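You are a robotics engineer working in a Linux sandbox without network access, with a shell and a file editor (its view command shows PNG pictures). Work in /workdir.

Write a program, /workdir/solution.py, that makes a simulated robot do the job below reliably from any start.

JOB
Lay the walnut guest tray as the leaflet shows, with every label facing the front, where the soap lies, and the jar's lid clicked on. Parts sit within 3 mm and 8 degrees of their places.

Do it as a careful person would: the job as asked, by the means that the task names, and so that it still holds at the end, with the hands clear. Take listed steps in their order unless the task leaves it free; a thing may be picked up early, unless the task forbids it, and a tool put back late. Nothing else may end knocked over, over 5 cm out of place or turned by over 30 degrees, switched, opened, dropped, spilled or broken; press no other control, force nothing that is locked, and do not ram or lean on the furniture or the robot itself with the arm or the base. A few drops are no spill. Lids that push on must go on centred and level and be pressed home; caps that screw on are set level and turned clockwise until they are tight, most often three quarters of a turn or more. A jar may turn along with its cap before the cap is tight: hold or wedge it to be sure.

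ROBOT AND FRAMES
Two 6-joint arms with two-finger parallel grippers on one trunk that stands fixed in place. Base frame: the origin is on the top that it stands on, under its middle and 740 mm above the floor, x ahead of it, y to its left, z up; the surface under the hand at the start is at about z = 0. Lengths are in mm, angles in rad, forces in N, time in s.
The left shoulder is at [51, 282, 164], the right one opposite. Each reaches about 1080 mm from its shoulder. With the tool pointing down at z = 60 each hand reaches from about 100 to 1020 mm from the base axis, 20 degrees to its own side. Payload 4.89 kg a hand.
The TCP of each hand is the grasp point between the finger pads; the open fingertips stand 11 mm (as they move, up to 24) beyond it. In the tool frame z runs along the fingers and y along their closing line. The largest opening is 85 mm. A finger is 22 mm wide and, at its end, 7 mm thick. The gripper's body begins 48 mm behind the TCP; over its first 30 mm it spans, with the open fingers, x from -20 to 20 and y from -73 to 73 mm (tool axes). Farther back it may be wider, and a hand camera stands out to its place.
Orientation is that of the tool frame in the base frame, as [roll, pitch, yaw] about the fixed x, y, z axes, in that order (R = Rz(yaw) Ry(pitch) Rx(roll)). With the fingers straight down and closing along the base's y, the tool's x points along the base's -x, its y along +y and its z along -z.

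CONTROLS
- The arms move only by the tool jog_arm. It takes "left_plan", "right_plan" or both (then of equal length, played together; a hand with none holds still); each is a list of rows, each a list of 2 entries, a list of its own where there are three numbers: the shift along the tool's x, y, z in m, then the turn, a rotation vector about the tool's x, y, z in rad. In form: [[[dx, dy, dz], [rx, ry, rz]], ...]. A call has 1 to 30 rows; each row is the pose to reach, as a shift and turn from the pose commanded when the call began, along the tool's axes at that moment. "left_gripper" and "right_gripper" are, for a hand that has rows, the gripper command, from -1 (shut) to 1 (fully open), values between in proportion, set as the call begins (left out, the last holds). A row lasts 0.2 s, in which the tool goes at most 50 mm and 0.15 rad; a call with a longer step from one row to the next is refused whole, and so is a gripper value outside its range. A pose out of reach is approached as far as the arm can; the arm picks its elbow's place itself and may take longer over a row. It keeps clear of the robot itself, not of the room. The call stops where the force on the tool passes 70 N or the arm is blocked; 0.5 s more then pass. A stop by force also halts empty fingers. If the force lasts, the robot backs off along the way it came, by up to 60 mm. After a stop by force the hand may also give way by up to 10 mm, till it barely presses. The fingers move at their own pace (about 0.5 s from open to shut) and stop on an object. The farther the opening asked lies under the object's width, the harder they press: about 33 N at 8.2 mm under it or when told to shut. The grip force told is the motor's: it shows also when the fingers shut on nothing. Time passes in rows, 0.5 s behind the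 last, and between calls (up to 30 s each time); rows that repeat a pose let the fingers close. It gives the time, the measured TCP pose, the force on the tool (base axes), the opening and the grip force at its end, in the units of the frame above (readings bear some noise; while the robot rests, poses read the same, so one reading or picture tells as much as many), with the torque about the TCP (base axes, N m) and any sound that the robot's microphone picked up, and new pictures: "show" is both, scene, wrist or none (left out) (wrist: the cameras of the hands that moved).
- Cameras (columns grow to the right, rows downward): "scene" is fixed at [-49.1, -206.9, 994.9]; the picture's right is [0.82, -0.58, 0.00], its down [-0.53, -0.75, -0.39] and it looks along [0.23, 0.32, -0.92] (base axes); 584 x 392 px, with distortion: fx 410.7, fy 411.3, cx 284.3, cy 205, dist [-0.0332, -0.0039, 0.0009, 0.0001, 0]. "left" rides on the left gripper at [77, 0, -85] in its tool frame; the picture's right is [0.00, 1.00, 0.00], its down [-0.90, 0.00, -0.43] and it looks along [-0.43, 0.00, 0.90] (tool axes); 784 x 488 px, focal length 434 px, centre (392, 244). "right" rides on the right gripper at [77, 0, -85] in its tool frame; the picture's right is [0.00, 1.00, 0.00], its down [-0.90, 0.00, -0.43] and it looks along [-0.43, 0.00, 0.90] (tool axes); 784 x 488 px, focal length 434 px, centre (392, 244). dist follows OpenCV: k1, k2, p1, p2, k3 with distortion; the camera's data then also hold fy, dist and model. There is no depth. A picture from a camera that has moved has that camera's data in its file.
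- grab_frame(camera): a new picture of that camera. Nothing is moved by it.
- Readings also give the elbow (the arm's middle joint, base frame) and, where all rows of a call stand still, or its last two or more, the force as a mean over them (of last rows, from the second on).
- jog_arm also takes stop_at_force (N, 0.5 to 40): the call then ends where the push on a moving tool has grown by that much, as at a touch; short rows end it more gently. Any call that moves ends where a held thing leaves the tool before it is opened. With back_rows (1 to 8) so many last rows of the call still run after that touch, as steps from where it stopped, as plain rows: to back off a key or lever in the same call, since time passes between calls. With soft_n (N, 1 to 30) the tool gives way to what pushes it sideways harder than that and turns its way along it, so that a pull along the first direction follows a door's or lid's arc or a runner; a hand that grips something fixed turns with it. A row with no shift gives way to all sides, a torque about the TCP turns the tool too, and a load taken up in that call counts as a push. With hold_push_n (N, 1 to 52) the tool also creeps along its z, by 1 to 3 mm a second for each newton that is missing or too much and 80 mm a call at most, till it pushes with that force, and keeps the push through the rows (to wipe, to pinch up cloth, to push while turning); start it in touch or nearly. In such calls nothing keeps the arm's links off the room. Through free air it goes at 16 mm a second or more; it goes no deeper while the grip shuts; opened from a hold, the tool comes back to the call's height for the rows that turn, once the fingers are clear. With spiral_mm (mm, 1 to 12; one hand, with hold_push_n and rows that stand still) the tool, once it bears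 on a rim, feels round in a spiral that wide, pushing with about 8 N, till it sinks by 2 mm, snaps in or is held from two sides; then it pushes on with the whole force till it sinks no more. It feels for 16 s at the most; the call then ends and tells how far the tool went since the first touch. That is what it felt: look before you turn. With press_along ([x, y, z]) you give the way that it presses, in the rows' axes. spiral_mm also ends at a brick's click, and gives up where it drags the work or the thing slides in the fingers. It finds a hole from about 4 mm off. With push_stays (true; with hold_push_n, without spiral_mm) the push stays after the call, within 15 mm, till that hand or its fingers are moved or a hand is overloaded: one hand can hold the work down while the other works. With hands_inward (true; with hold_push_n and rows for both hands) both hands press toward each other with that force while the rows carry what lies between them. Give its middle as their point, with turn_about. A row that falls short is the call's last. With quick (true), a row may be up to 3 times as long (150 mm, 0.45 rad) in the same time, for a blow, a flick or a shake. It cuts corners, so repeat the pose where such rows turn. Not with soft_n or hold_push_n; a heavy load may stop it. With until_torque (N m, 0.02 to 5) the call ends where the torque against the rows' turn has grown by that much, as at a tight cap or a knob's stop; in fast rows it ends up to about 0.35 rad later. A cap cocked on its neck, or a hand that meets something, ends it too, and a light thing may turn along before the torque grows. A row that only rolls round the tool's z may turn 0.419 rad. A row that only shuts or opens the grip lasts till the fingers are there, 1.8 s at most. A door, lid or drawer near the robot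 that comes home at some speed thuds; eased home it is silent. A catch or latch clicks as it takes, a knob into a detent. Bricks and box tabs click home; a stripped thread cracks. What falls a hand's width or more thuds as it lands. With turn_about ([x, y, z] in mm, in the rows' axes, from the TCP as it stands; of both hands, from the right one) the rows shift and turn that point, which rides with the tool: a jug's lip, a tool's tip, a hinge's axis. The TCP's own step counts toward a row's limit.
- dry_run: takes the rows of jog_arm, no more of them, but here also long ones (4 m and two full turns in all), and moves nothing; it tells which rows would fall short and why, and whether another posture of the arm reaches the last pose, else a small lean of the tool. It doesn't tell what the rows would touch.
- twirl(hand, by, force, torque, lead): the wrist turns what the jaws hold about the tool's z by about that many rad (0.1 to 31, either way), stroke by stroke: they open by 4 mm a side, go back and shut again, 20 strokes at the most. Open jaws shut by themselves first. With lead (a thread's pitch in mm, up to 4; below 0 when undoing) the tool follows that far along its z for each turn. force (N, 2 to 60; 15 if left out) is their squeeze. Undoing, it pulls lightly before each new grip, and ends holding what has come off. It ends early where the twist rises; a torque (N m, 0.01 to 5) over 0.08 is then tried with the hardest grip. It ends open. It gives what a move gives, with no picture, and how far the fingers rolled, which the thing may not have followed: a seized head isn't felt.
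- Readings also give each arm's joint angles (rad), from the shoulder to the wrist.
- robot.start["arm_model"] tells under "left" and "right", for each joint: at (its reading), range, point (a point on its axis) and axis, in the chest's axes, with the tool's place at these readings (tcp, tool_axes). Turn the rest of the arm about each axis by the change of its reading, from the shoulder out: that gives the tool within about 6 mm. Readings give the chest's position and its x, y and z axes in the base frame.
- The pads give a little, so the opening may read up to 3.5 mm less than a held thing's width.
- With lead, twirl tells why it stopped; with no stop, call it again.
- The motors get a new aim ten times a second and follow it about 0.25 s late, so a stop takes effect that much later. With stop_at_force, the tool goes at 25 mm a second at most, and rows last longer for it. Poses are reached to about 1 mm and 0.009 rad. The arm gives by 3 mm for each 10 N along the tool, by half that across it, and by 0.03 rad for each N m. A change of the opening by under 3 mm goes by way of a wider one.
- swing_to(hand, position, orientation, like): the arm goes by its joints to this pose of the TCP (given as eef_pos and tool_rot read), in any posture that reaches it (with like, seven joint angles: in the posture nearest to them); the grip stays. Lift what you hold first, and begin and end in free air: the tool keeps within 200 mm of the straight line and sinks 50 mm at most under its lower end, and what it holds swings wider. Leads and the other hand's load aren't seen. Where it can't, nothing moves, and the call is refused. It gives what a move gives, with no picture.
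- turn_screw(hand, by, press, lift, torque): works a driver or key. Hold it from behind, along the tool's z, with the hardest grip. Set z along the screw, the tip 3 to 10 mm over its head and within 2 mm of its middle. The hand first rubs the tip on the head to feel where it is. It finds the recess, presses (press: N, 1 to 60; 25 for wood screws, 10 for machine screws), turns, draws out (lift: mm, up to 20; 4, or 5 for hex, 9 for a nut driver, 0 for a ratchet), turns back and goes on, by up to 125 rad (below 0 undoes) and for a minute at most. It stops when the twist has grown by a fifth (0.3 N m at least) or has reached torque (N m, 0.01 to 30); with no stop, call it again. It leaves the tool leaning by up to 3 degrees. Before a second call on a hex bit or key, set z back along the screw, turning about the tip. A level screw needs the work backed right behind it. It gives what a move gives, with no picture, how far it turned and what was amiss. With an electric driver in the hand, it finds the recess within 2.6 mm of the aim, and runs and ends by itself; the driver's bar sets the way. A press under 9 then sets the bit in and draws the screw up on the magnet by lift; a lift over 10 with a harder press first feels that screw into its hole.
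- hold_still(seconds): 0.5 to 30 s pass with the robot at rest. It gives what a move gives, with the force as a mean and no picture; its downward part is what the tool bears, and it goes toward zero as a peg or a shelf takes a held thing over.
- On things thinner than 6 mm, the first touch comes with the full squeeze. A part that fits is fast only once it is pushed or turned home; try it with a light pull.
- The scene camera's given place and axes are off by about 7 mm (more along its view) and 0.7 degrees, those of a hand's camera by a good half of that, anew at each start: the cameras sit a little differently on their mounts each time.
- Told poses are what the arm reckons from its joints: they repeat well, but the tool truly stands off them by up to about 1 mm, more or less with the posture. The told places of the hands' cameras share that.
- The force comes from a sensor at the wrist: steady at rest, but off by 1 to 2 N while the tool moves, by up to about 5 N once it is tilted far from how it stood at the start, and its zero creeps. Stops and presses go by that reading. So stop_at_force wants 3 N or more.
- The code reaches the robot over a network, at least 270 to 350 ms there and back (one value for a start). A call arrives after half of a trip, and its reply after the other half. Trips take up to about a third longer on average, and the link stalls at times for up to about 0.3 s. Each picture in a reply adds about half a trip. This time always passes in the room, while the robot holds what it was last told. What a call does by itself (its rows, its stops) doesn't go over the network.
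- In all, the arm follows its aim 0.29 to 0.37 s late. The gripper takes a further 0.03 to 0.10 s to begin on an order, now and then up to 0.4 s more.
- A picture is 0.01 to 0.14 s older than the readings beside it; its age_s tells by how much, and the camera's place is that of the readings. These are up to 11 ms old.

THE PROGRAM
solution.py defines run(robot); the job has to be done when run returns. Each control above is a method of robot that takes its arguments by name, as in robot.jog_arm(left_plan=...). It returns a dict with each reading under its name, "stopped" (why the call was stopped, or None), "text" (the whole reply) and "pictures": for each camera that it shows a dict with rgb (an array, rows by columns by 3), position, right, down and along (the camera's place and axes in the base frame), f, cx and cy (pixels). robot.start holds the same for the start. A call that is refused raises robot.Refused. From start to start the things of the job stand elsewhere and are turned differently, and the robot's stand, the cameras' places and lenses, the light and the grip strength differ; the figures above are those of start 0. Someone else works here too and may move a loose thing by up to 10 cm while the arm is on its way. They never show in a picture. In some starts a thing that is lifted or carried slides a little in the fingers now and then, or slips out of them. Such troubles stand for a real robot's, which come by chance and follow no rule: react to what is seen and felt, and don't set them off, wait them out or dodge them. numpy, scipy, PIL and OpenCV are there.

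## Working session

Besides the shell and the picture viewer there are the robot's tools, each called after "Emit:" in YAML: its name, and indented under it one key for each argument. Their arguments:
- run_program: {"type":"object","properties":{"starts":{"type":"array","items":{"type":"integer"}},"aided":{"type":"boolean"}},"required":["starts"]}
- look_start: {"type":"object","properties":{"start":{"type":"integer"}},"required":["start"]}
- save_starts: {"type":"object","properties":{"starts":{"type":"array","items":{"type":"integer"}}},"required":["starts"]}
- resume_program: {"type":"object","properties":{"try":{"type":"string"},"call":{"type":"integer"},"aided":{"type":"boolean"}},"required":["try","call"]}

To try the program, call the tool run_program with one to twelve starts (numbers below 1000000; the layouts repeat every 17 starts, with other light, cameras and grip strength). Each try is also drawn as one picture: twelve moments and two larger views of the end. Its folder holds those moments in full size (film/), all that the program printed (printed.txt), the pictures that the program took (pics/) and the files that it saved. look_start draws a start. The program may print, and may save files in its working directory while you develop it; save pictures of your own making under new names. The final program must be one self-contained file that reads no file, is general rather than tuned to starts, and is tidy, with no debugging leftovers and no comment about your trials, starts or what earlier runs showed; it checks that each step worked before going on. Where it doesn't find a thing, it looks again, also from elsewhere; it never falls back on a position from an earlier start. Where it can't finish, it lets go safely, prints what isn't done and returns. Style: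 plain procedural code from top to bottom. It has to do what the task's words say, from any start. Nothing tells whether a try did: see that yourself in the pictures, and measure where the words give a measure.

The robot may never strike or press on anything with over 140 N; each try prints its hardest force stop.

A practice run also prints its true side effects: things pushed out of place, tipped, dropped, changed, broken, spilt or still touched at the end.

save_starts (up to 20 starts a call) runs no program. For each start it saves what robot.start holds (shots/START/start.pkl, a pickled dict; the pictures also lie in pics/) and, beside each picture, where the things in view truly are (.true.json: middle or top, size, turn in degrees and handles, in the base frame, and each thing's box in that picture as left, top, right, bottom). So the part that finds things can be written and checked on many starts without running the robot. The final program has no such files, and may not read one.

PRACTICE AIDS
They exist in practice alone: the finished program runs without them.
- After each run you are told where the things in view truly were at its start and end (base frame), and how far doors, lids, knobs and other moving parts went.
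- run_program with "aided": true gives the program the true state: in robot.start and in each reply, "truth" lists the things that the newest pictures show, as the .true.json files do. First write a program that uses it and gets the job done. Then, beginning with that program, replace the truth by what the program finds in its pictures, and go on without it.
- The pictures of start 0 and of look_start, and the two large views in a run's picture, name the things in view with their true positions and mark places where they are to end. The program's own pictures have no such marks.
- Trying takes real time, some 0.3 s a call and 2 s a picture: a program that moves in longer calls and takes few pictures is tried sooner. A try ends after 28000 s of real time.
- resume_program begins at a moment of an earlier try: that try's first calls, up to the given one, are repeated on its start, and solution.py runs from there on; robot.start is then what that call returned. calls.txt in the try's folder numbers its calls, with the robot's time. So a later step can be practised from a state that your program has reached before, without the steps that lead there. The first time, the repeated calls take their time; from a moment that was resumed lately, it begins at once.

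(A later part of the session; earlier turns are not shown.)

```bash
cd /workdir && cat src/b_motion.py src/c_camera.py
```

```text
# ---------------------------------------------------------------------------------- moving

ROW_SHIFT, ROW_TURN, CALL_ROWS = 42.0, 0.135, 22
TRAVEL_GAP = 10.0
OVER_THINGS = 100.0


def tool_now(cell, hand):
    roll, pitch, yaw = cell["reading"][hand + "_tool_rot"]
    return pose(cell["reading"][hand + "_eef_pos"], yaw, pitch, roll)


def joints_now(cell, hand):
    return solve(hand, tool_now(cell, hand))[0][0]


def opening_now(cell, hand):
    return float(np.clip(cell["reading"][hand + "_gripper_width"], 0, FULL_OPENING))


def load_now(cell, hand):
    """Points of what the hand holds, in the tool frame."""
    if cell["held"][hand] is None:
        return None
    name, in_hand = cell["held"][hand]
    return apply(in_hand, hull_points(name))


def jog(cell, hand, tools, opening=None, **options):
    """One call that takes the tool through these poses; gives the reply."""
    origin = inverse(tool_now(cell, hand))
    changes = [change_of(origin @ tool) for tool in tools]
    options[hand + "_plan"] = [[(change[:3] / 1000).tolist(), change[3:].tolist()] for change in changes]
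    if opening is not None:
        options[hand + "_gripper"] = float(np.clip(2 * opening / FULL_OPENING - 1, -1, 1))
    cell["reading"] = cell["robot"].jog_arm(**options)
    return cell["reading"]


def line(start, goal, step=ROW_SHIFT):
    """Poses along a straight line, without the first."""
    change = change_of(inverse(start) @ goal)
    rows = int(max(np.linalg.norm(change[:3]) / step, np.linalg.norm(change[3:]) / ROW_TURN)) + 1
    return [start @ nudge(change * k / rows) for k in range(1, rows + 1)]


def slide(cell, hand, goal, step=25.0, **options):
    """Go straight to a pose; gives the reason for a stop, if there was one."""
    for _ in range(10):
        tools = line(tool_now(cell, hand), goal, step)
        stopped = jog(cell, hand, tools[:CALL_ROWS], **options)["stopped"]
        if stopped or len(tools) <= CALL_ROWS:
            break
    return stopped


def settle(cell, hand, goal, within=0.3):
    """Correct the small errors that are left after a move."""
    for _ in range(4):
        error = change_of(inverse(tool_now(cell, hand)) @ goal)
        if np.linalg.norm(error[:3]) < within and np.linalg.norm(error[3:]) < within / 80:
            return
        jog(cell, hand, line(tool_now(cell, hand), goal, 10.0) + [goal])


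def set_opening(cell, hand, opening, rows=4):
    jog(cell, hand, [tool_now(cell, hand)] * rows, opening)


def between(start, goal, step=12.0):
    """Joint angles from one posture to another, close enough together for a collision check."""
    return np.linspace(start, goal, 2 + int(np.linalg.norm((goal - start) * JOINT_SWEEP) / step))


def length_of(path):
    return np.linalg.norm(np.diff(path, axis=0) * JOINT_SWEEP, axis=1).sum()


def route(hand, start, goal, swing, gaps):
    """Postures that lead from start to goal, or None; `gaps` gives the clearance of postures."""
    end_gaps = gaps(np.array([start, goal]))

    def free(a, b):
        joints = between(a, b)
        need = np.full(len(joints), TRAVEL_GAP)
        for end, gap in zip((start, goal), end_gaps):
            need = np.minimum(need, gap - 0.5 + 0.015 * np.linalg.norm((joints - end) * JOINT_SWEEP, axis=1))
        return (gaps(joints[::5]) > need[::5]).all() and (gaps(joints) > need).all()

    if free(start, goal):
        return [start, goal]
    random = np.random.default_rng(0)
    ends = links(hand, [start, goal])[0]
    exits = [(0, 0, height) for height in (30, 70, 140, 220)] + list(random.uniform((-150, -150, 0), (150, 150, 200), (20, 3)))
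    lifted, reachable = solve(hand, pose(exits)[:, None] @ ends)
    count = 900
    mix = random.uniform(0, 1, (count, 1))
    spread = random.uniform(0.05, 1, (count, 1)) * random.normal(size=(count, 6)) * (0.6, 0.35, 0.35, 0, 0, 1.3)
    drawn = start + mix * (goal - start) + spread
    drawn[:, 3] += spread[:, 1] + spread[:, 2]
    drawn = np.vstack([lifted[reachable], drawn[((drawn > JOINT_LOW) & (drawn < JOINT_HIGH)).all(1)]])
    drawn[:, 0] = np.clip(drawn[:, 0], *swing)
    drawn = drawn[gaps(drawn) > TRAVEL_GAP]
    drawn = sorted(drawn, key=lambda via: length_of([start, via, goal]))
    trees = ([[start]], [[goal]])
    for via in drawn[:40] + drawn[40::3]:
        joined = []
        for tree in trees:
            nearest = sorted(tree, key=lambda branch: length_of([branch[-1], via]))[:2]
            branch = next((branch for branch in nearest if free(branch[-1], via)), None)
            if branch is not None:
                tree.append(branch + [via])
                joined.append(branch)
        if len(joined) == 2:
            path = joined[0] + [via] + joined[1][::-1]
            short = [0]
            while short[-1] < len(path) - 1:
                short.append(next(k for k in range(len(path) - 1, short[-1], -1)
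                                  if k == short[-1] + 1 or free(path[short[-1]], path[k])))
            return [path[k] for k in short]
    return None


def rows_along(hand, path, pace):
    """Tool poses for the rows of a path, with a gentle start and end."""
    tools = links(hand, np.vstack([between(a, b, 3.0) for a, b in zip(path, path[1:])]))[0]
    steps = inverse(tools[:-1]) @ tools[1:]
    effort = np.maximum(np.linalg.norm(steps[:, :3, 3], axis=1) / (ROW_SHIFT * pace),
                        Rotation.from_matrix(steps[:, :3, :3]).magnitude() / ROW_TURN)
    spent = np.r_[0, np.cumsum(effort)]
    shares = np.r_[0.4, np.ones(int(spent[-1] / 0.93) + 1), 0.4]
    marks = np.cumsum(shares) / shares.sum() * spent[-1]
    return tools[np.minimum(np.searchsorted(spent, marks), len(tools) - 1)]


def swing_range(cell, hand):
    """The turret angles within which the low shoulder housing sweeps over nothing tall or unseen."""
    turns = joints_now(cell, hand)[0] + np.arange(-300, 301) * 0.02
    housing = apply(pose(SHOULDER, yaw=turns), [(0, 110, 0), (0, 145, 0)]) * MIRROR[hand][:3]
    gap = distance(housing, things(cell), 2 * HOUSING).min(1) - HOUSING
    barred = gap < min(5.0, gap[300] - 0.2)
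    near = np.linalg.norm(housing[:, 1, None, :2] - cell["unseen"][:, :2], axis=-1) < 55
    barred |= (near & ~near[300]).any(1)
    barred[[0, -1]] = True
    stops = np.flatnonzero(barred)
    return turns[stops[stops < 300].max() + 1] - 1e-3, turns[stops[stops > 300].min() - 1] + 1e-3


def postures(hand, tools, swing):
    """Joint angles for tool poses, and which of these the arm can swing to."""
    joints, reachable = solve(hand, tools)
    return joints, reachable & (joints[:, 0] > swing[0]) & (joints[:, 0] < swing[1])


def go(cell, hand, goal, opening=None):
    """Take an arm to a posture above the things, by a way that keeps clear of all that is known."""
    room, other_joints = ENVELOPE + things(cell), joints_now(cell, other_hand(hand))
    width, load = max(opening or 0, opening_now(cell, hand)), load_now(cell, hand)
    path = route(hand, joints_now(cell, hand), goal, swing_range(cell, hand),
                 lambda joints: clearance(hand, joints, width, room, load, cell["floor"], other_joints))
    if path is None:
        raise Trouble("no clear way for the %s hand" % hand)
    tools = rows_along(hand, path, 0.7 if cell["held"][hand] else 1.0)
    for part in np.array_split(tools, -(-len(tools) // CALL_ROWS)):
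        reply = jog(cell, hand, part, opening)
        if reply["stopped"] or np.linalg.norm(tool_now(cell, hand)[:3, 3] - part[-1][:3, 3]) > 12:
            raise Trouble("the %s arm stopped on its way: %s" % (hand, reply["stopped"]))


def stand_by(cell, hand, goals, opening):
    """A posture for the other arm in which it leaves room for these postures, or None."""
    other = other_hand(hand)
    now = joints_now(cell, other)
    turns = np.unique(np.clip(np.r_[now[0], np.arange(-2.4, 2.0, 0.4)], *swing_range(cell, other)))
    options = UPRIGHT + turns[np.argsort(np.abs(turns - now[0]))][:, None] * np.eye(6)[0]
    options = options[clearance(other, options, FULL_OPENING, ENVELOPE) > 3]
    balls, gaps = arm_balls(hand, goals, opening), []
    for option in options:
        gaps.append(gap_between_arms(hand, balls, option).min())
        if gaps[-1] >= 30:
            break
    return options[np.argmax(gaps)] if gaps and max(gaps) > 4 else None


def travel(cell, hand, tools, opening=None):
    """Take the tool to the first of these poses, with the other arm out of the way of them all."""
    goals, reachable = postures(hand, tools, swing_range(cell, hand))
    aside = stand_by(cell, hand, goals, opening or opening_now(cell, hand)) if reachable.all() else None
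    if aside is None:
        raise Trouble("no room for the %s hand" % hand)
    if np.abs(aside - joints_now(cell, other_hand(hand))).max() > 0.05:
        go(cell, other_hand(hand), aside)
    go(cell, hand, goals[0], opening)


# ---------------------------------------------------------------------------------- cameras

MOUNT = pose((77, 0, -85), pitch=-0.4445) @ pose(yaw=np.pi / 2)
PICTURE_SIZE = (784, 488)


def finger_solids(tool, opening, swell):
    side, tip = opening / 2, tip_reach(opening)
    return [solid(tool @ pose((0, sign * y, 0)), block, swell) for sign in (-1, 1) for y, block in (
        (side + 6.5, (11, 6.5, tip - 40, tip, 0)), (side + 16, (19, 18, -90, tip - 36, 0)))]


def camera_of(view):
    """A view's camera pose, corrected by what is known of its mount."""
    return view["told"] @ view["mount"]


def project(view, points, camera=None):
    """Pixel positions and depths of points."""
    camera = camera_of(view) if camera is None else camera
    local = (points - camera[:3, 3]) @ camera[:3, :3]
    depth = local[..., 2]
    x, y = (np.clip(local[..., k] / np.maximum(depth, 1e-3), -2, 2) for k in (0, 1))
    if view["dist"] is not None:
        k1, k2, p1, p2, k3 = view["dist"]
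        r2 = x * x + y * y
        gain = 1 + r2 * (k1 + r2 * (k2 + r2 * k3))
        x, y = x * gain + 2 * p1 * x * y + p2 * (r2 + 2 * x * x), y * gain + p1 * (r2 + 2 * y * y) + 2 * p2 * x * y
    return np.stack([x, y], -1) * view["focal"] + view["centre"], depth


def on_level(view, pixels, height):
    """Where the rays of pixels meet a level plane."""
    (fx, fy), (cx, cy) = view["focal"], view["centre"]
    flat = cv2.undistortPoints(np.reshape(pixels, (-1, 1, 2)).astype(float),
                               np.array([[fx, 0, cx], [0, fy, cy], [0, 0, 1.0]]), view["dist"])[:, 0]
    camera = camera_of(view)
    rays = np.c_[flat, np.ones(len(flat))] @ camera[:3, :3].T
    return camera[:3, 3] + rays * ((height - camera[2, 3]) / np.minimum(rays[:, 2:], -1e-3))


def blocked(eye, points, solids):
    """Which of the points are hidden from the eye."""
    hidden = np.zeros(len(points), bool)
    slabs = np.array([[1, 0, 0], [0, 1, 0], [0, 0, 1], [0.7071, 0.7071, 0], [0.7071, -0.7071, 0]]).T
    for frame, half, corner, swell in solids:
        diagonal = 0.7071 * (half[0] + half[1] - 2 * corner) + corner
        reach = np.r_[half, diagonal, diagonal] + swell
        axes = frame[:3, :3] @ slabs
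        start, ray = (eye - frame[:3, 3]) @ axes, (points - eye) @ axes + 1e-9
        first, second = (-reach - start) / ray, (reach - start) / ray
        enter, leave = np.minimum(first, second).max(1), np.maximum(first, second).min(1)
        hidden |= (enter < leave) & (enter > 0) & (enter < 0.995)
    return hidden


def in_sight(view, points, solids=(), border=4):
    pixels, depth = project(view, points)
    seen = (depth > 20) & (pixels > border).all(1) & (pixels < np.subtract(view["size"], border + 1)).all(1)
    seen[seen] = ~blocked(camera_of(view)[:3, 3], points[seen], view["blockers"] + list(solids))
    return seen


def robot_blockers(cell, hand, joints, opening):
    """The parts of the robot that may hide things from a camera."""
    solids = MAST[:5] + PEDESTALS["left"] + PEDESTALS["right"]
    for other in HANDS:
        if other == hand:
            tool, capsules = links(hand, joints)
            solids += [rod(a[0], b[0], radius) for a, b, radius in capsules[:4]]
            solids += finger_solids(tool[0], opening, 1.5 if hand in cell["calibrated"] else 5.0)
        else:
            solids += arm_solids(other, joints_now(cell, other))
    return solids


def new_view(cell, name, picture):
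    """A picture with its camera's data, and what of the robot stood in it."""
    told = np.eye(4)
    told[:3] = np.c_[picture["right"], picture["down"], picture["along"], picture["position"]]
    joints, opening = (joints_now(cell, name), opening_now(cell, name)) if name in HANDS else (None, None)
    return dict(camera=name, rgb=picture["rgb"], size=picture["rgb"].shape[1::-1], told=told, mount=cell["mounts"][name],
                focal=np.array([picture["f"], picture.get("fy", picture["f"])]),
                centre=np.array([picture["cx"], picture["cy"]]) - 0.5,
                dist=np.array(picture["dist"], float) if "dist" in picture else None,
                tool=tool_now(cell, name) if name in HANDS else None,
                blockers=robot_blockers(cell, name, joints, opening))


def snap(cell, name):
    """A new view from a camera at rest."""
    cell["reading"] = cell["robot"].hold_still(seconds=0.5)
    return new_view(cell, name, cell["robot"].grab_frame(camera=name)["pictures"][name])


def planned_view(cell, hand, joints):
    """The geometry of the view that a hand would have in a posture."""
    return dict(told=links(hand, joints)[0][0] @ MOUNT, mount=np.eye(4), size=PICTURE_SIZE, focal=434.0,
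                centre=np.divide(PICTURE_SIZE, 2), dist=None, blockers=robot_blockers(cell, hand, joints, FULL_OPENING))


def viewpoints(cell, hand, target, ranges):
    """Clear postures in which the hand's camera has the target near its middle."""
    grid = np.array(list(itertools.product(np.radians(np.arange(0, 360, 20)), (-0.3, 0.0, 0.3, 0.55), (-0.25, 0.05), ranges)))
    turns = pose(yaw=grid[:, 0], pitch=-grid[:, 1]) @ DOWN
    aim = MOUNT[:3, 3] + grid[:, 3:] * (np.cos(grid[:, 2:3]) * MOUNT[:3, 2] + np.sin(grid[:, 2:3]) * MOUNT[:3, 1])
    joints, reachable = postures(hand, pose(target) @ turns @ pose(-aim), swing_range(cell, hand))
    return clear_postures(cell, hand, joints[reachable])


def overlooks(cell, hand):
    """Clear postures in which the hand's camera is high above the counter."""
    low, high = np.clip(swing_range(cell, hand), -0.8, 1.9)
    joints = np.random.default_rng(len(cell["views"])).uniform(
        (low, -0.3, 0.9, -0.5, 0.9, -2.9), (max(low, high), 0.7, 1.9, 0.6, 2.25, 2.9), (200, 6))
    joints[:, 3] = joints[:, 1] + joints[:, 2] - joints[:, 3]
    return clear_postures(cell, hand, joints)


def clear_postures(cell, hand, joints):
    if len(joints):
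        joints = joints[clearance(hand, joints, FULL_OPENING, ENVELOPE + things(cell), None, cell["floor"]) > TRAVEL_GAP + 2]
    return [(hand, row) for row in joints]


def go_and_look(cell, options, worth):
    """Take a view in one of the (hand, posture) options, where `worth(view)` is high and the way is short."""
    rated = []
    for index in np.random.default_rng(len(cell["views"])).permutation(len(options))[:160]:
        hand, joints = options[index]
        value = worth(planned_view(cell, hand, joints))
        if value > 0:
            rated.append((length_of([joints_now(cell, hand), joints]) / 3000 - value, hand, joints))
    for _, hand, joints in sorted(rated, key=lambda option: option[0])[:8]:
        try:
            travel(cell, hand, links(hand, joints)[0], FULL_OPENING)
        except Trouble as trouble:
            print("looking from elsewhere:", trouble)
            continue
        return look(cell, hand)
    return None
```

```bash
cd /workdir && cat src/d_see.py src/e_search.py src/f_plan.py
```

```text
# ---------------------------------------------------------------------------------- seeing edges and colours

# Colours as log(red / green) and log(blue / green) against the counter: middle, spread, and range of log brightness.
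COLOURS = {
    "counter": ((0.0, 0.0), (0.04, 0.045), (-0.7, 0.6)),
    "white": ((-0.045, 0.095), (0.04, 0.045), (-0.8, 1.0)),
    "black": ((-0.04, 0.1), (0.1, 0.14), (-4.0, -0.7)),
    "tray": ((0.17, 0.0), (0.08, 0.11), (-2.2, -0.4)),
    "lotion": ((0.04, -0.1), (0.06, 0.05), (-1.3, 0.6)),
    "rinse": ((-0.75, 0.08), (0.36, 0.15), (-2.0, 0.4)),
    "dental kit": ((-0.34, 0.53), (0.16, 0.2), (-2.0, 0.4)),
    "shower cap": ((0.37, 0.16), (0.1, 0.09), (-1.4, 0.4)),
    "soap": ((0.12, -0.7), (0.09, 0.2), (-1.4, 0.5)),
    "lid": ((0.18, -0.31), (0.06, 0.09), (-1.2, 0.4)),
}
COLOUR_INDEX = {colour: index for index, colour in enumerate(list(COLOURS) + [None])}


def ring(half_x, half_y, corner, height):
    """The corners of a level rectangle with rounded corners."""
    angles = (np.arange(4)[:, None] + np.linspace(0, 1, 11 if corner > 6 else 4)) * np.pi / 2
    middles = np.array([(1, 1), (-1, 1), (-1, -1), (1, -1)])[:, None] * (half_x - corner, half_y - corner)
    flat = (middles + corner * np.stack([np.cos(angles), np.sin(angles)], -1)).reshape(-1, 2)
    return np.c_[flat, np.full(len(flat), height)]


def body(block, bevel=0.0):
    """The corners of a block whose top and bottom edges are rounded by `bevel`."""
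    half_x, half_y, bottom, top, corner = block
    return np.vstack([ring(half_x - inset, half_y - inset, max(corner, bevel) - inset, height)
                      for inset, rise in bevel * np.array([(1, 0), (0.5, 0.134), (0.134, 0.5), (0, 1)])
                      for height in (bottom + rise, top - rise)])


def drawing_of(name):
    """A thing's edges, as (corners, colour inside, and the normal of their face, or None for a body's silhouette)."""
    up = np.array([0, 0, 1.0])
    if name == "tray":
        pockets = [ring(*part["pocket"], TRAY_TOP) + (*part["place"][:2], 0) for part in PARTS.values() if "pocket" in part]
        return [(body(TRAY_BLOCK), "tray", None)] + [(pocket, None, up) for pocket in pockets]
    if name == "supply":
        return [(ring(*SUPPLY_HALF, 12, SUPPLY_TOP), "white", up)]
    if name == "leaflet":
        return [(apply(LEAFLET_FACE, ring(LEAFLET_HALF, LEAFLET_LENGTH / 2, 0, 0)), "white", LEAFLET_FACE[:3, 2])]
    first, *others = PARTS[name]["blocks"]
    if name == "jar":
        return [(body(first), "white", None), (ring(*first[:2], first[4], JAR_HEIGHT), None, up),
                (ring(JAR_MOUTH, JAR_MOUTH, JAR_MOUTH, JAR_HEIGHT), None, up)]
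    if name == "lid":
        return [(body(block, 0.5), "lid", None) for block in (first, *others)]
    if others:
        return [(body(first, first[4]), name, None), (body(others[0], 0.5), "black", None)]
    return [(body(first, 1.0), name, None)]


DRAWINGS = {name: drawing_of(name) for name in THINGS}


def outline(view, name, frame, count=160):
    """Points on a thing's edges as the view should show them, with their outward directions and colours."""
    eye, own = camera_of(view)[:3, 3], solids_of(name, frame) if name in PARTS else []
    loops = []
    for index, (corners, colour, normal) in enumerate(DRAWINGS[name]):
        corners = apply(frame, corners)
        if normal is None:
            axes = np.linalg.svd((corners.mean(0) - eye)[None])[2]
            rays = (corners - eye) @ axes.T
            corners = corners[cv2.convexHull((1000 * rays[:, 1:] / rays[:, :1]).astype(np.float32), returnPoints=False)[:, 0]]
        elif unit(eye - corners.mean(0)) @ frame[:3, :3] @ normal < 0.1:
            continue
        sides = np.roll(corners, -1, 0) - corners
        lengths = np.linalg.norm(np.cross(sides, unit(corners - eye)), axis=1)
        loops.append((corners, sides, lengths, colour, own[:index] + own[index + 1:] if normal is None else []))
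    spacing, found = sum(loop[2].sum() for loop in loops) / count, [(np.zeros((0, 3)),) * 2 + (np.zeros(0, int),)]
    for corners, sides, lengths, colour, hiders in loops:
        marks = np.arange(spacing / 2, lengths.sum(), spacing)
        side = np.searchsorted(np.cumsum(lengths), marks)
        points = corners[side] + sides[side] * (1 - (np.cumsum(lengths)[side] - marks) / lengths[side])[:, None]
        outward = unit(np.cross(points - eye, sides[side]))
        outward *= np.sign(((points - corners.mean(0)) * outward).sum(1))[:, None]
        shown = ~blocked(eye, points + outward, hiders)
        found.append((points[shown], outward[shown], np.full(shown.sum(), COLOUR_INDEX[colour])))
    return [np.concatenate(column) for column in zip(*found)]


def sample(image, pixels):
    """An image's values at rows of pixel positions."""
    return cv2.remap(image, np.clip(pixels, -9, 9999).astype(np.float32), None, cv2.INTER_LINEAR, borderMode=cv2.BORDER_REPLICATE)


def prepare(cell, view):
    """Add to a view its smoothed picture, its slopes and how well each pixel matches each colour."""
    smooth = cv2.GaussianBlur(view["rgb"].astype(np.float32), (0, 0), 0.8)
    red, green, blue = cv2.split(np.log(cv2.GaussianBlur(smooth, (0, 0), 0.7) + 1))
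    tint = np.dstack([red - green, blue - green])
    spots = counter_grid() * (1, 1, 0)
    spots = spots[(spots[:, 0] > 0) & (spots[:, 0] < 400) & (distance(spots, things(cell)) > 15)]
    pixels = project(view, spots[in_sight(view, spots, things(cell))])[0].astype(int)
    known = cell["tints"][view["camera"]]
    known += tint[pixels[:, 1], pixels[:, 0]].tolist()
    tints = np.array(known[:1500] or [(0.05, -0.15)])
    crowd = (np.abs(tints[:, None] - tints[::5]).max(2) < 0.025).sum(1)
    tint -= np.median(tints[np.abs(tints - tints[crowd.argmax()]).max(1) < 0.04], axis=0).astype(np.float32)
    bare = np.abs(tint).max(2) < 0.03
    light = green - (np.percentile(green[bare], 70) if bare.mean() > 0.03 else 5.0)
    matches = [np.exp(-0.5 * (((tint - np.float32(middle)) / np.float32(spread)) ** 2).sum(2) ** 2 / 2)
               * np.clip(np.minimum(light - low, high - light) / 0.3 + 0.5, 0, 1)
               for middle, spread, (low, high) in COLOURS.values()]
    red, green, blue = cv2.split(smooth)
    view["signal"] = np.dstack([(red + 2 * green + blue) / 4, 1.2 * (red - green), 1.2 * (blue - green)])
    view["matches"] = np.stack(matches + [np.zeros_like(green)]).astype(np.float32)
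    view["light"] = light


def edge_offsets(view, points, outward, reach):
    """How far outward (px) the nearest clear edge lies from each point, its strength, and the pixels in a mm."""
    pixels = project(view, points)[0]
    step = project(view, points + outward)[0] - pixels
    scale = np.linalg.norm(step, axis=1)
    marks = np.arange(-round(2 * reach) - 3, round(2 * reach) + 4) / 2
    profile = sample(view["signal"], pixels[:, None] + marks[:, None] * (step / scale[:, None])[:, None])
    slope = np.linalg.norm(profile[:, 2:] - profile[:, :-2], axis=2)
    before, here, after = slope[:, :-2], slope[:, 1:-1], slope[:, 2:]
    merit = np.sqrt(here) * (here >= before) * (here > after) * np.exp(-0.5 * (marks[2:-2] / reach) ** 2)
    rows, best = np.arange(len(points)), merit.argmax(1)
    before, here, after = before[rows, best], here[rows, best], after[rows, best]
    offsets = marks[2:-2][best] + 0.25 * (before - after) / np.minimum(before - 2 * here + after, -1e-6) * (merit.max(1) > 0)
    return offsets, (merit.max(1) > 0) * here / (profile[..., 0].mean(1) + 25), scale


def edge_terms(view, name, frame, hiders, reach):
    """For the edges in sight: points, pixels of offset per mm of shift, offsets (px) and weights."""
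    points, outward, _ = outline(view, name, frame, 500 if name == "tray" else 200)
    seen = in_sight(view, points + outward, hiders)
    if seen.sum() < 8:
        return np.zeros((0, 3)), np.zeros((0, 3)), np.zeros(0), np.zeros(0)
    offsets, strength, scale = edge_offsets(view, points[seen], outward[seen], reach)
    weights = np.clip(strength / 0.04 - 0.3, 0, 1) / (1 + (offsets / (0.4 * reach)) ** 2)
    return points[seen], outward[seen] * scale[:, None], offsets, weights


def by_change(frame, points, gradients):
    """How edge offsets answer to a small change of a pose, given in its own axes."""
    return np.c_[gradients @ frame[:3, :3], np.cross(points - frame[:3, 3], gradients) @ frame[:3, :3]]


def fit(view, name, frame, hiders, spread, axes=None, reaches=(5, 3, 2, 1.5, 1.5)):
    """The pose that best matches the edges; it may change along `axes` by about `spread`."""
    axes = pose(apply(frame, DRAWINGS[name][0][0]).mean(0)) if axes is None else axes
    change, prior = np.zeros(6), np.diag(4 / np.square(spread))
    for reach in reaches:
        moved = axes @ nudge(change) @ inverse(axes) @ frame
        points, gradients, offsets, weights = edge_terms(view, name, moved, hiders, reach)
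        rows = by_change(axes, points, gradients)
        change += np.linalg.solve(rows.T * weights @ rows + prior, rows.T * weights @ offsets - prior @ change)
    return axes @ nudge(change) @ inverse(axes) @ frame


def judge(view, name, frame, hiders):
    """What share of a thing's outline is in sight, and what share of that shows an edge, and its colour."""
    points, outward, colours = outline(view, name, frame)
    seen = in_sight(view, points + outward, hiders)
    if seen.sum() < 16:
        return 0.0, 0.0, 0.0
    points, outward, colours = points[seen], outward[seen], colours[seen]
    offsets, strength, scale = edge_offsets(view, points, outward, 1.5)
    sharp = (np.abs(offsets) < 1.0 + 0.1 * scale) * np.clip(strength / 0.015 - 0.7, 0, 1)
    column, row = project(view, points - outward * (1.0 + 1.5 / scale[:, None]))[0].round().astype(int).T
    inside = view["matches"][colours, row.clip(0, view["size"][1] - 1), column.clip(0, view["size"][0] - 1)]
    return seen.mean(), sharp.mean(), inside.sum() / max((colours < len(COLOURS)).sum(), 1)


def calibrate(views, tray, hiders):
    """Correct a camera's mount, which its views share, so that they all agree on the guest tray; gives the tray."""
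    spread = np.array([30, 30, 0.5, 0.001, 0.001, 0.3, 5, 5, 5, 0.012, 0.012, 0.012])
    change, prior = np.zeros(12), np.diag(4 / spread ** 2)
    seen = [inverse(camera_of(view)) @ view["tray"] for view in views]
    for _ in range(4):
        normal, right = prior.copy(), -prior @ change
        for view, in_camera in zip(views, seen):
            frame, camera = tray @ nudge(change[:6]), view["told"] @ nudge(change[6:])
            points, gradients, _, weights = edge_terms(view, "tray", view["tray"], hiders, 1.5)
            local = apply(inverse(view["tray"]), points)
            offsets = ((apply(camera @ in_camera, local) - apply(frame, local)) * gradients).sum(1)
            rows = np.c_[by_change(frame, points, gradients), -by_change(camera, points, gradients)]
            normal += rows.T * weights @ rows / 8
            right += rows.T * weights @ offsets / 8
        change += np.linalg.solve(normal, right)
    views[0]["mount"][:] = nudge(change[6:])
    return tray @ nudge(change[:6])


# ---------------------------------------------------------------------------------- searching

SIGHT_RANGE = 720.0


def counter_grid():
    x, y = np.mgrid[-130:480:25, -500:510:25].reshape(2, -1)
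    return np.c_[x, y, np.full(len(x), 25.0)]


def covered(cell, view, points):
    """At which of these points a part would show in the view."""
    near = np.linalg.norm(points - camera_of(view)[:3, 3], axis=1) < SIGHT_RANGE
    return near & in_sight(view, points, things(cell, [name for name in cell["poses"] if name != "leaflet"]), 25)


def search(cell, names, near=None):
    """Look over the counter, first around `near`, until all these things are found."""
    points = counter_grid()
    points = points[distance(points, MAST + PEDESTALS["left"] + PEDESTALS["right"]) > 10]
    weights = np.ones(len(points)) if near is None else 0.02 + (np.linalg.norm(points[:, :2] - near[:2], axis=1) < 140)
    for _ in range(14):
        if all(name in cell["poses"] for name in names):
            break
        weights *= distance(points, things(cell, [name for name in cell["poses"] if name != "leaflet"])) > 10
        view = go_and_look(cell, overlooks(cell, "left") + overlooks(cell, "right"),
                           lambda view: 4 * weights[covered(cell, view, points)].sum() / weights.sum())
        if view is not None:
            seen = covered(cell, view, points)
            weights[seen] *= 0.1
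            cell["unseen"] = cell["unseen"][~covered(cell, view, cell["unseen"])]
        if "leaflet" in cell["poses"]:
            cell["floor"] = OVER_THINGS
    cell["unseen"] = cell["unseen"][:0]
    return all(name in cell["poses"] for name in names)


# ---------------------------------------------------------------------------------- choosing grips

TILTS = (0.0, 0.3, -0.3, 0.55, -0.55, 0.8, -0.8)
FINGER_PLAY = 13.0
HOVER = OVER_THINGS + 16
GRIP_GAP = 2.0


def is_round(name):
    half_x, _, _, _, corner = PARTS[name]["blocks"][0]
    return corner == half_x


def place_of(cell, name):
    """Where a part belongs."""
    if name == "lid":
        return raised(cell["poses"]["jar"], JAR_HEIGHT - LID_PLUG)
    return cell["poses"]["tray"] @ pose((*PARTS[name]["place"], POCKET_FLOOR))


def grips(name):
    """The ways to hold a part: tool poses in its frame, the widths held, and (yaw, tilt, height of the tips)."""
    half_x, half_y = PARTS[name]["blocks"][0][:2]
    yaws = np.arange(0, 2 * np.pi, np.pi / (8 if is_round(name) else 2))
    ways = np.array(list(itertools.product(yaws, TILTS, PARTS[name]["grips"])))
    yaw, tilt, height = ways.T
    widths = 2 * np.where(np.abs(np.cos(yaw)) > 0.5, half_y, half_x)
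    upward = np.eye(3)[2]
    pads = (height + 11 * np.abs(np.sin(tilt)) + 8 * np.cos(tilt))[:, None] * upward
    return pose(pads, yaw, tilt) @ DOWN @ pose((8 - tip_reach(widths))[:, None] * upward), widths, ways


def column(tools, frame):
    """Tool poses from a hover, in which a part that stood at `frame` clears all others, down to the grip."""
    hover = HOVER - min(frame[2, 3], 12)
    return np.stack([raised(tools, height) for height in (hover, 65, 35, 15, 0)], -3)


def grip_gaps(cell, hand, name, frame, in_part, widths):
    """For grips of a part at `frame`, the least gap on the way down to each; -1 where there is no way."""
    tools = frame @ in_part
    joints, reachable = postures(hand, column(tools, frame), swing_range(cell, hand))
    joints, reachable = joints.reshape(len(tools), -1, 6), reachable.reshape(len(tools), -1).all(1)
    reachable &= np.ptp(joints[..., 5], axis=1) < 1
    room, gaps = ENVELOPE + things(cell, [name]), np.full(len(tools), -1.0)
    for width in np.unique(widths[reachable]):
        chosen = reachable & (widths == width)
        around = clearance(hand, joints[chosen].reshape(-1, 6), width + FINGER_PLAY, room).reshape(chosen.sum(), -1)
        balls = hand_balls(width + FINGER_PLAY)
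        own = distance(apply(tools[chosen], balls[:, :3]), solids_of(name, frame)) - balls[:, 3]
        gaps[chosen] = np.where(own.min(1) > 3, (around - (8, 4, 2, 0, 0)).min(1), -1)
    return gaps


def has_room(cell, hand, frame, grip, width):
    """Whether the other arm can make way for a grip."""
    return stand_by(cell, hand, solve(hand, column(frame @ grip, frame))[0], width + FINGER_PLAY) is not None


def grip_table(cell, name, frame):
    """For each hand, the gaps of all grips of a part at `frame`."""
    return {hand: grip_gaps(cell, hand, name, frame, *grips(name)[:2]) for hand in HANDS}


def best_grip(cell, name, start, goal, at_start, at_goal):
    """The best hand and grip to take a part from start to goal, or None."""
    in_part, widths, ways = grips(name)
    options = []
    for hand in HANDS:
        for first, second in itertools.product(*(np.flatnonzero(table[hand] > GRIP_GAP) for table in (at_start, at_goal))):
            if first == second or (is_round(name) and (ways[first, 1:] == ways[second, 1:]).all()):
                cost = 3 / at_start[hand][first] + 3 / at_goal[hand][second] + 2 * ways[first, 1] ** 2 + ways[first, 2] / 100
                options.append((cost, hand, first, second))
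    for cost, hand, first, second in sorted(options)[:40]:
        if has_room(cell, hand, start, in_part[first], widths[first]) and has_room(cell, hand, goal, in_part[second], widths[first]):
            return dict(hand=hand, grip=in_part[first], width=widths[first], cost=cost)
    return None


def free_spots(cell, name):
    """Poses on the open counter between the things, where a part can be set down for a new grip."""
    x, y = np.mgrid[-60:400:15, -400:400:15].reshape(2, -1)
    spots = np.c_[x, y, np.full(len(x), 3.0)]
    outline = cv2.convexHull(np.array(cell["stood"], np.float32))
    spots = spots[[cv2.pointPolygonTest(outline, (float(x), float(y)), False) >= 0 for x, y, _ in spots]]
    solids = things(cell, [name]) + MAST + PEDESTALS["left"] + PEDESTALS["right"]
    low, high = distance(spots, solids, 70), distance(spots + (0, 0, 60), solids, 110)
    room = np.minimum(low + 40, high) * (low > np.hypot(*PARTS[name]["blocks"][0][:2]) + 8)
    chosen = []
    for index in np.argsort(-room)[:np.count_nonzero(room)]:
        if all(np.linalg.norm(spots[index] - spot) > 45 for spot in chosen):
            chosen.append(spots[index])
    return [pose((*spot[:2], 0), yaw) for spot in chosen[:8] for yaw in np.arange(0, 2 * np.pi, np.pi / 3)]


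def plan_move(cell, name):
    """A hand and grip that take a part to its place, or else to a spot from which another grip does."""
    start, goal = cell["poses"][name], place_of(cell, name)
    at_start, at_goal = grip_table(cell, name, start), grip_table(cell, name, goal)
    plans = [best_grip(cell, name, start, goal, at_start, at_goal)]
    if plans[0] is not None and plans[0]["cost"] < 2.2:
        return plans[0]
    for spot in free_spots(cell, name):
        at_spot = grip_table(cell, name, spot)
        first = best_grip(cell, name, start, spot, at_start, at_spot)
        second = first and best_grip(cell, name, spot, goal, at_spot, at_goal)
        if second:
            plans.append(dict(first, cost=first["cost"] + second["cost"] + 0.3, spot=spot))
        if len(plans) > 5:
            break
    return min(filter(None, plans), key=lambda plan: plan["cost"], default=None)
```

```bash
cd /workdir && cat dev/aided1.py dev/spy.py dev/data.py dev/build.py dev/digest.py tmp/cal.py tmp/plan0.py; ls runs
```

```text
def look(cell,name):
    v=snap(cell,name); R=cell['robot']
    v['truth']=R.last; v['held']=dict(cell['held']); v['tag']=cell.get('tag'); v['call']=R.n; v['known']=dict(cell['poses']); cell['views'].append(v)
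    v['opening']=opening_now(cell,name) if name in HANDS else None
    held=[h[0] for h in cell['held'].values() if h]
    for n,f in truth_poses(dict(truth=R.last)).items():
        if n in held: continue
        old=cell['poses'].get(n)
        if old is not None:
            if n in('jar','lid'): f=pose(f[:3,3],yaw_of(old))
            d=change_of(inverse(old)@f)
            if np.linalg.norm(d[:3])>3 or abs(d[5])>.06: log('  MOVED',n,d,'call',R.n,cell.get('tag'))
        cell['poses'][n]=f
    for t in R.last:
        if t['tilt']>2 and NAMES.get(t['name']) in PARTS: log('  TILT',t['name'],t['tilt'],t['centre'],cell.get('tag'))
    return v
def tr(cell,name):
    return [(t['centre'],t['yaw'],t['tilt'],t['foot_top_z']) for t in cell['robot'].last if NAMES.get(t['name'])==name]
def force(cell,hand): return np.array(cell['reading'][hand+'_contact_force'])
def pick(cell,name,plan):
    hand,grip,width=plan['hand'],plan['grip'],plan['width']; frame=cell['poses'][name]
    cell['tag']='hover '+name
    travel(cell,hand,column(frame@grip,frame),width+FINGER_PLAY)
    look(cell,hand)
    if np.linalg.norm(change_of(inverse(frame)@cell['poses'][name])*(1,1,1,50,50,50))>4: raise Trouble('moved')
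    frame=cell['poses'][name]
    s=slide(cell,hand,raised(frame@grip,45),stop_at_force=8)
    cell['tag']='near '+name; look(cell,hand)
    if not s and np.linalg.norm(change_of(inverse(frame)@cell['poses'][name])*(1,1,1,50,50,50))>4: s='moved late'
    s=s or slide(cell,hand,frame@grip,stop_at_force=8)
    if s:
        slide(cell,hand,column(frame@grip,frame)[0]); raise Trouble('descent '+s)
    settle(cell,hand,frame@grip)
    set_opening(cell,hand,width-9,5)
    log('  grip',hand,width,opening_now(cell,hand),cell['reading'][hand+'_finger_force'],force(cell,hand))
    cell['held'][hand]=(name,inverse(tool_now(cell,hand))@frame); del cell['poses'][name]
    cell['tag']='gripped '+name; look(cell,hand)
    s=slide(cell,hand,column(frame@grip,frame)[0])
    if s: raise Trouble('lift '+s)
def inhand(cell,hand):
    name,ih=cell['held'][hand]; f=tool_now(cell,hand)@ih; t=tr(cell,name)
    top=max(b[3] for b in PARTS[name]['blocks'])
    log('  inhand',cell['tag'],t, 'centre err',(np.array(t[0][0])-apply(f,[(0,0,top/2)])[0])@tool_now(cell,hand)[:3,:3] if t else None,opening_now(cell,hand))
def put(cell,name,plan):
    hand,width=plan['hand'],plan['width']; ih=cell['held'][hand][1]
    for _ in range(3):
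        goal=plan['spot'] if 'spot' in plan else place_of(cell,name)
        yaws=np.arange(16)*np.pi/8 if is_round(name) else np.zeros(1)
        ins=pose(yaw=yaws)@inverse(ih)
        gaps=grip_gaps(cell,hand,name,goal,ins,np.full(len(ins),width))
        ok=[k for k in np.argsort(-gaps) if gaps[k]>1 and has_room(cell,hand,goal,ins[k],width)]
        if not ok: raise Trouble('cannot put')
        tool=goal@ins[ok[0]]
        travel(cell,hand,column(tool,goal))
        cell['tag']='over '+name; look(cell,hand); inhand(cell,hand)
        if 'spot' in plan or np.linalg.norm(change_of(inverse(goal)@place_of(cell,name))*(1,1,1,150,150,150))<2: break
    rim=0 if 'spot' in plan else LID_PLUG if name=='lid' else TRAY_TOP-goal[2,3]
    s=slide(cell,hand,raised(tool,rim+4),stop_at_force=8); settle(cell,hand,raised(tool,rim+4))
    cell['tag']='rim '+name; look(cell,hand); inhand(cell,hand)
    s=slide(cell,hand,raised(tool,-6),2.0,stop_at_force=4)
    z=tool_now(cell,hand)[2,3]-tool[2,3]
    log('  down',bool(s),round(z,1),'rim',rim,force(cell,hand))
    if 'spot' not in plan and z>rim-(1.5 if name=='lid' else 2.5):
        cell['tag']='stuck '+name; look(cell,hand)
        t0=tool_now(cell,hand)
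        r=jog(cell,hand,[t0]*2,hold_push_n=8,spiral_mm=3,press_along=(t0[:3,:3].T@(0,0,-1)).tolist())
        log('  spiral',r['stopped'],tool_now(cell,hand)[:3,3]-tool[:3,3],force(cell,hand))
    cell['tag']='in '+name; look(cell,hand); inhand(cell,hand)
    cell['poses'][name]=tool_now(cell,hand)@ih; cell['held'][hand]=None
    set_opening(cell,hand,width+FINGER_PLAY-4)
    slide(cell,hand,raised(tool_now(cell,hand),110))
    cell['tag']='left '+name; look(cell,hand)
    if name=='lid' and 'spot' not in plan:
        log('  lid lies',tr(cell,'lid'),tr(cell,'jar'))
        top=apply(cell['poses']['jar'],[(0,0,56)])[0]; t0=tool_now(cell,hand); t0[:3,3]=top-t0[:3,2]*tip_reach(0)
        set_opening(cell,hand,0,5); slide(cell,hand,raised(t0,10)); settle(cell,hand,raised(t0,10))
        s=slide(cell,hand,raised(t0,-3),2.0,stop_at_force=4); log('  touch',tool_now(cell,hand)[:3,3]-t0[:3,3])
        for push in (8,12,16,22,30):
            t1=tool_now(cell,hand); r=jog(cell,hand,[t1]*4,hold_push_n=push,press_along=(t1[:3,:3].T@(0,0,-1)).tolist())
            log('  press',push,tool_now(cell,hand)[:3,3]-t0[:3,3],force(cell,hand))
            if 'snap' in r['text']: break
        slide(cell,hand,raised(t0,110)); look(cell,hand)
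    log('  put',name,tr(cell,name),change_of(inverse(cell['poses']['tray'])@cell['poses'][name]) if name in cell['poses'] else None)
def run(robot):
    robot=Spy(robot)
    cell=dict(robot=robot,reading=robot.start,poses={},held=dict(left=None,right=None),calibrated=set(),mounts={n:np.eye(4) for n in HANDS+('scene',)},views=[],floor=LEAFLET_TOP+20,unseen=counter_grid())
    try:
        for n in ('scene','left','right'):
            v=new_view(cell,n,robot.start['pictures'][n]); v.update(truth=robot.last,tag='start',held=dict(cell['held']),known={},call=0); cell['views'].append(v)
        for h in HANDS: go(cell,h,UPRIGHT+np.eye(6)[0]*joints_now(cell,h)[0])
        cell['tag']='search'
        log('found',search(cell,list(PARTS)+['tray','supply','leaflet']),len(cell['views']),sorted(cell['poses']))
        cell['floor']=OVER_THINGS
        cell['stood']=[f[:2,3] for f in cell['poses'].values()]
        def others(name): return things(cell,[name])
        for hand in HANDS:
            used=[]; cell['tag']='tray'
            for k in range(4):
                T=cell['poses']['tray']; pts=apply(T,list(itertools.product(np.linspace(-128,128,6),(-61,0,61),(21,))))
                def worth(v):
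                    d=camera_of(v)[:3,0]
                    return in_sight(v,pts,others('tray')).mean()*2+min([np.linalg.norm(d-u) for u in used]+[1.5])
                v=go_and_look(cell,viewpoints(cell,hand,T[:3,3]+(0,0,21),(200,250,310)),worth)
                if v: used.append(camera_of(v)[:3,0])
        for name in PARTS:
            T=cell['poses'][name]; pts=apply(T,hull_points(name)); cell['tag']='close '+name
            go_and_look(cell,[o for h in HANDS for o in viewpoints(cell,h,pts.mean(0),(220,280,350))],lambda v:in_sight(v,pts,others(name)).mean()*2+np.random.rand()*.3)
            for k in range(5):
                plan=plan_move(cell,name)
                log(name,cell['reading']['clock'],plan and (plan['hand'],round(plan['cost'],2),'spot' in plan))
                if not plan: break
                try: pick(cell,name,plan); put(cell,name,plan)
                except Trouble as t:
                    log('  TROUBLE',str(t)[:120])
                    if cell['held'][plan['hand']]:
                        if 'left the tool' not in str(t): raise
                        cell['held'][plan['hand']]=None; cell['tag']='dropped '+name; search(cell,[name]); log('  DROPPED',tr(cell,name))
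                        if tr(cell,name) and tr(cell,name)[0][2]>5: break
                    continue
                if 'spot' not in plan: break
        print('done')
    except Exception as e:
        log(traceback.format_exc()); print('EXC',repr(e)[:150])
        for h in HANDS: cell['tag']='after trouble'; look(cell,h); log([(t['name'],t['centre'],t['tilt']) for t in robot.last])
    pickle.dump(cell['views'],open('views.pkl','wb'))
import pickle,time,json,re,traceback,builtins
NAMES={'walnut guest tray':'tray','body lotion bottle':'lotion','mouth rinse bottle':'rinse','dental kit carton':'dental kit','shower cap carton':'shower cap','wrapped face soap':'soap','cotton pad jar':'jar','bamboo jar lid':'lid','guest tray leaflet':'leaflet','white supply tray':'supply'}
LOG=open('log.txt','w')
np.set_printoptions(suppress=True,precision=2,linewidth=170)
def log(*a): builtins.print(*a,file=LOG,flush=True)
def truth_poses(r):
    return {NAMES[t['name']]:pose((t['centre'][0],t['centre'][1],t['foot_top_z'][0]),np.radians(t['yaw'])) for t in r.get('truth',[]) if t['name'] in NAMES}
class Spy:
    def __init__(s,robot): s.r=robot; s.start=robot.start; s.Refused=robot.Refused; s.truth=truth_poses(robot.start); s.n=0; s.last=robot.start.get('truth'); s.odd=[]
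    def __getattr__(s,n):
        def f(**k):
            o=getattr(s.r,n)(**k); s.n+=1
            if n not in ('grab_frame','dry_run'):
                odd=[l for l in o['text'].split('\n') if not re.match(r'(clock|left_|right_|chest|left joints|right joints|head pan|stops so|truth|hardest press)',l) and 'by as much as was asked' not in l]
                if odd: log('  !',s.n,o['clock'],odd); s.odd+=odd
            if o.get('pictures'): s.truth.update(truth_poses(o)); s.last=o.get('truth')
            return o
        return f
import sys,glob,pickle,time
sys.path.insert(0,'/workdir/dev')
from core import *
np.set_printoptions(suppress=True,precision=2,linewidth=170)
NAMES={'walnut guest tray':'tray','body lotion bottle':'lotion','mouth rinse bottle':'rinse','dental kit carton':'dental kit','shower cap carton':'shower cap','wrapped face soap':'soap','cotton pad jar':'jar','bamboo jar lid':'lid','guest tray leaflet':'leaflet','white supply tray':'supply'}
RUNS={int(d.split('start')[1]):d for d in sorted(glob.glob('/workdir/runs/01[012]_start*'))}
def views(s): return pickle.load(open(RUNS[s]+'/views.pkl','rb'))
def truth(v): return {NAMES[t['name']]:pose((t['centre'][0],t['centre'][1],t['foot_top_z'][0]),np.radians(t['yaw'])) for t in v['truth'] if t['name'] in NAMES and t['tilt']<10}
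def crop(v,centre,half,size,img=None):
    img=v['rgb'] if img is None else img
    M=np.array([[size/2/half,0,0],[0,size/2/half,0]]); M[:,2]=size/2-0.5-np.array(centre)*size/2/half
    return cv2.warpAffine(img,M,(size,size),flags=cv2.INTER_CUBIC),M
def sheet(ims,cols,path='/workdir/tmp/a.png'):
    ims=list(ims)+[np.zeros_like(ims[0])]*(-len(ims)%cols)
    cv2.imwrite(path,np.vstack([np.hstack(ims[i:i+cols]) for i in range(0,len(ims),cols)])[...,::-1])
def fake_cell(): return dict(poses={},tints={n:[] for n in HANDS+('scene',)})
def hiders_of(T,name): return [s for n,f in T.items() if n!=name for s in solids_of(n,f)]
def draw(v,name,frame,img,M=None,col=(255,0,0),hiders=()):
    P,o,_=outline(v,name,frame,300); P=P[in_sight(v,P+o,hiders)]; p=project(v,P)[0]
    if M is not None: p=p@M[:,:2].T+M[:,2]
    for x,y in p: cv2.circle(img,(int(x*16),int(y*16)),8,col,-1,cv2.LINE_AA,4)
FREE=(10,10,10,.03,.03,.1)
import sys,glob
src=''.join(open(f).read() for f in sorted(glob.glob('/workdir/src/*.py')))
open('/workdir/dev/core.py','w').write(src)
for t in sys.argv[1:]: src+='\n\n'+open(t).read()
open('/workdir/solution.py','w').write(src)
import re,sys,glob
for d in sorted(glob.glob(f'/workdir/runs/{sys.argv[1]}_*')):
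    print('==',d[-10:])
    for l in open(d+'/log.txt'):
        l=l.rstrip()
        if l.startswith('  inhand over'):
            m=re.search(r'centre err \[(.*?)\]',l); t=re.search(r'\], -?[\d.]+, (\d+), \[',l)
            if m and (max(abs(float(x)) for x in m.group(1).split())>2 or int(t.group(1))>1): print(l[:22],t.group(1),m.group(1))
        elif re.match(r'\s+(TILT|TROUBLE|!|press|lid lies|touch|DROPPED)',l) and 'first touch' not in l or 'None' in l[:25] and 'spiral' not in l or ('MOVED' in l and ('near' in l or 'hover' in l)): print(l[:130])
import sys; sys.path.insert(0,'/workdir/dev')
from data import *
out={}
for s in sorted(RUNS):
    V=views(s); cell=fake_cell()
    for h in HANDS:
        vs=[v for v in V if v['camera']==h and v['tag']=='tray']
        if not vs: print(s,h,'no views'); continue
        m=np.eye(4); q=[]
        for v in vs:
            v['mount']=m; T=truth(v); cell['poses']=T; prepare(cell,v); hd=hiders_of(T,'tray')
            v['tray']=fit(v,'tray',T['tray'],hd,FREE,reaches=(16,12,8,5,3,2,1.5,1.5)); q.append(judge(v,'tray',v['tray'],hd))
        rel=[inverse(camera_of(v))@v['tray'] for v in vs]
        t=calibrate(vs,T['tray'],hd); out[s,h]=m
        res=np.array([change_of(inverse(t)@camera_of(v)@r) for v,r in zip(vs,rel)])
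        print(s,h[0],'q',np.min(q,0),'mount',change_of(m)*(1,1,1,57,57,57),'tray',change_of(inverse(T['tray'])@t)[[0,1,2]],'res',np.abs(res).max(0)[:3])
pickle.dump(out,open('/workdir/tmp/mounts.pkl','wb'))
import sys; sys.path.insert(0,'dev')
from core import *
import pickle,json,glob,time
np.set_printoptions(suppress=True,precision=2,linewidth=170)
NAMES={'walnut guest tray':'tray','body lotion bottle':'lotion','mouth rinse bottle':'rinse','dental kit carton':'dental kit','shower cap carton':'shower cap','wrapped face soap':'soap','cotton pad jar':'jar','bamboo jar lid':'lid','guest tray leaflet':'leaflet','white supply tray':'supply'}
def load(s):
    st=pickle.load(open(f'shots/{s}/start.pkl','rb'))
    d={}
    for x in glob.glob(f'shots/{s}/pics/*.true.json'):
        for t in json.load(open(x))['things']: d[NAMES[t['name']]]=pose((*t['centre'][:2],t['foot_top_z'][0]),np.radians(t['yaw']))
    if s==5: d['rinse']=pose((175,367,0),.3)
    if s==3: d['dental kit']=pose((220,400,0),.3)
    return dict(stood=[f[:2,3] for f in d.values()],reading=st,poses=d,unseen=np.zeros((0,3)),held=dict(left=None,right=None))
if __name__=='__main__':
  for s in range(17):
    cell=load(s); out=[]; t=time.time()
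    for n in PARTS:
        if n not in cell['poses']: out.append(n+'?'); continue
        goal=cell['poses']['tray']@pose(PARTS[n]['place'])
        p=plan_move(cell,n)
        out.append(n[:3]+':'+('NONE' if p is None else f"{p['hand'][0]}{np.arccos(-p['grip'][2,2]-1e-9):.1f}/{p['cost']:.1f}{p['spot'][:2,3].astype(int) if 'spot' in p else ''}"))
        cell['poses'][n]=goal
    print(s,*out,round(time.time()-t,1))
002_start0
003_start0
004_start0
005_start0
005_start12
006_start0
007_start0
007_start1
007_start2
007_start3
007_start4
007_start5
007_start6
007_start7
007_start8
008_start10
008_start11
008_start12
008_start13
008_start14
008_start15
008_start16
008_start9
009_start5
010_start0
011_start1
011_start11
011_start12
011_start15
011_start2
011_start3
011_start5
011_start7
012_start10
012_start13
012_start14
012_start16
012_start4
012_start6
012_start8
012_start9
013_start0
014_start0
```

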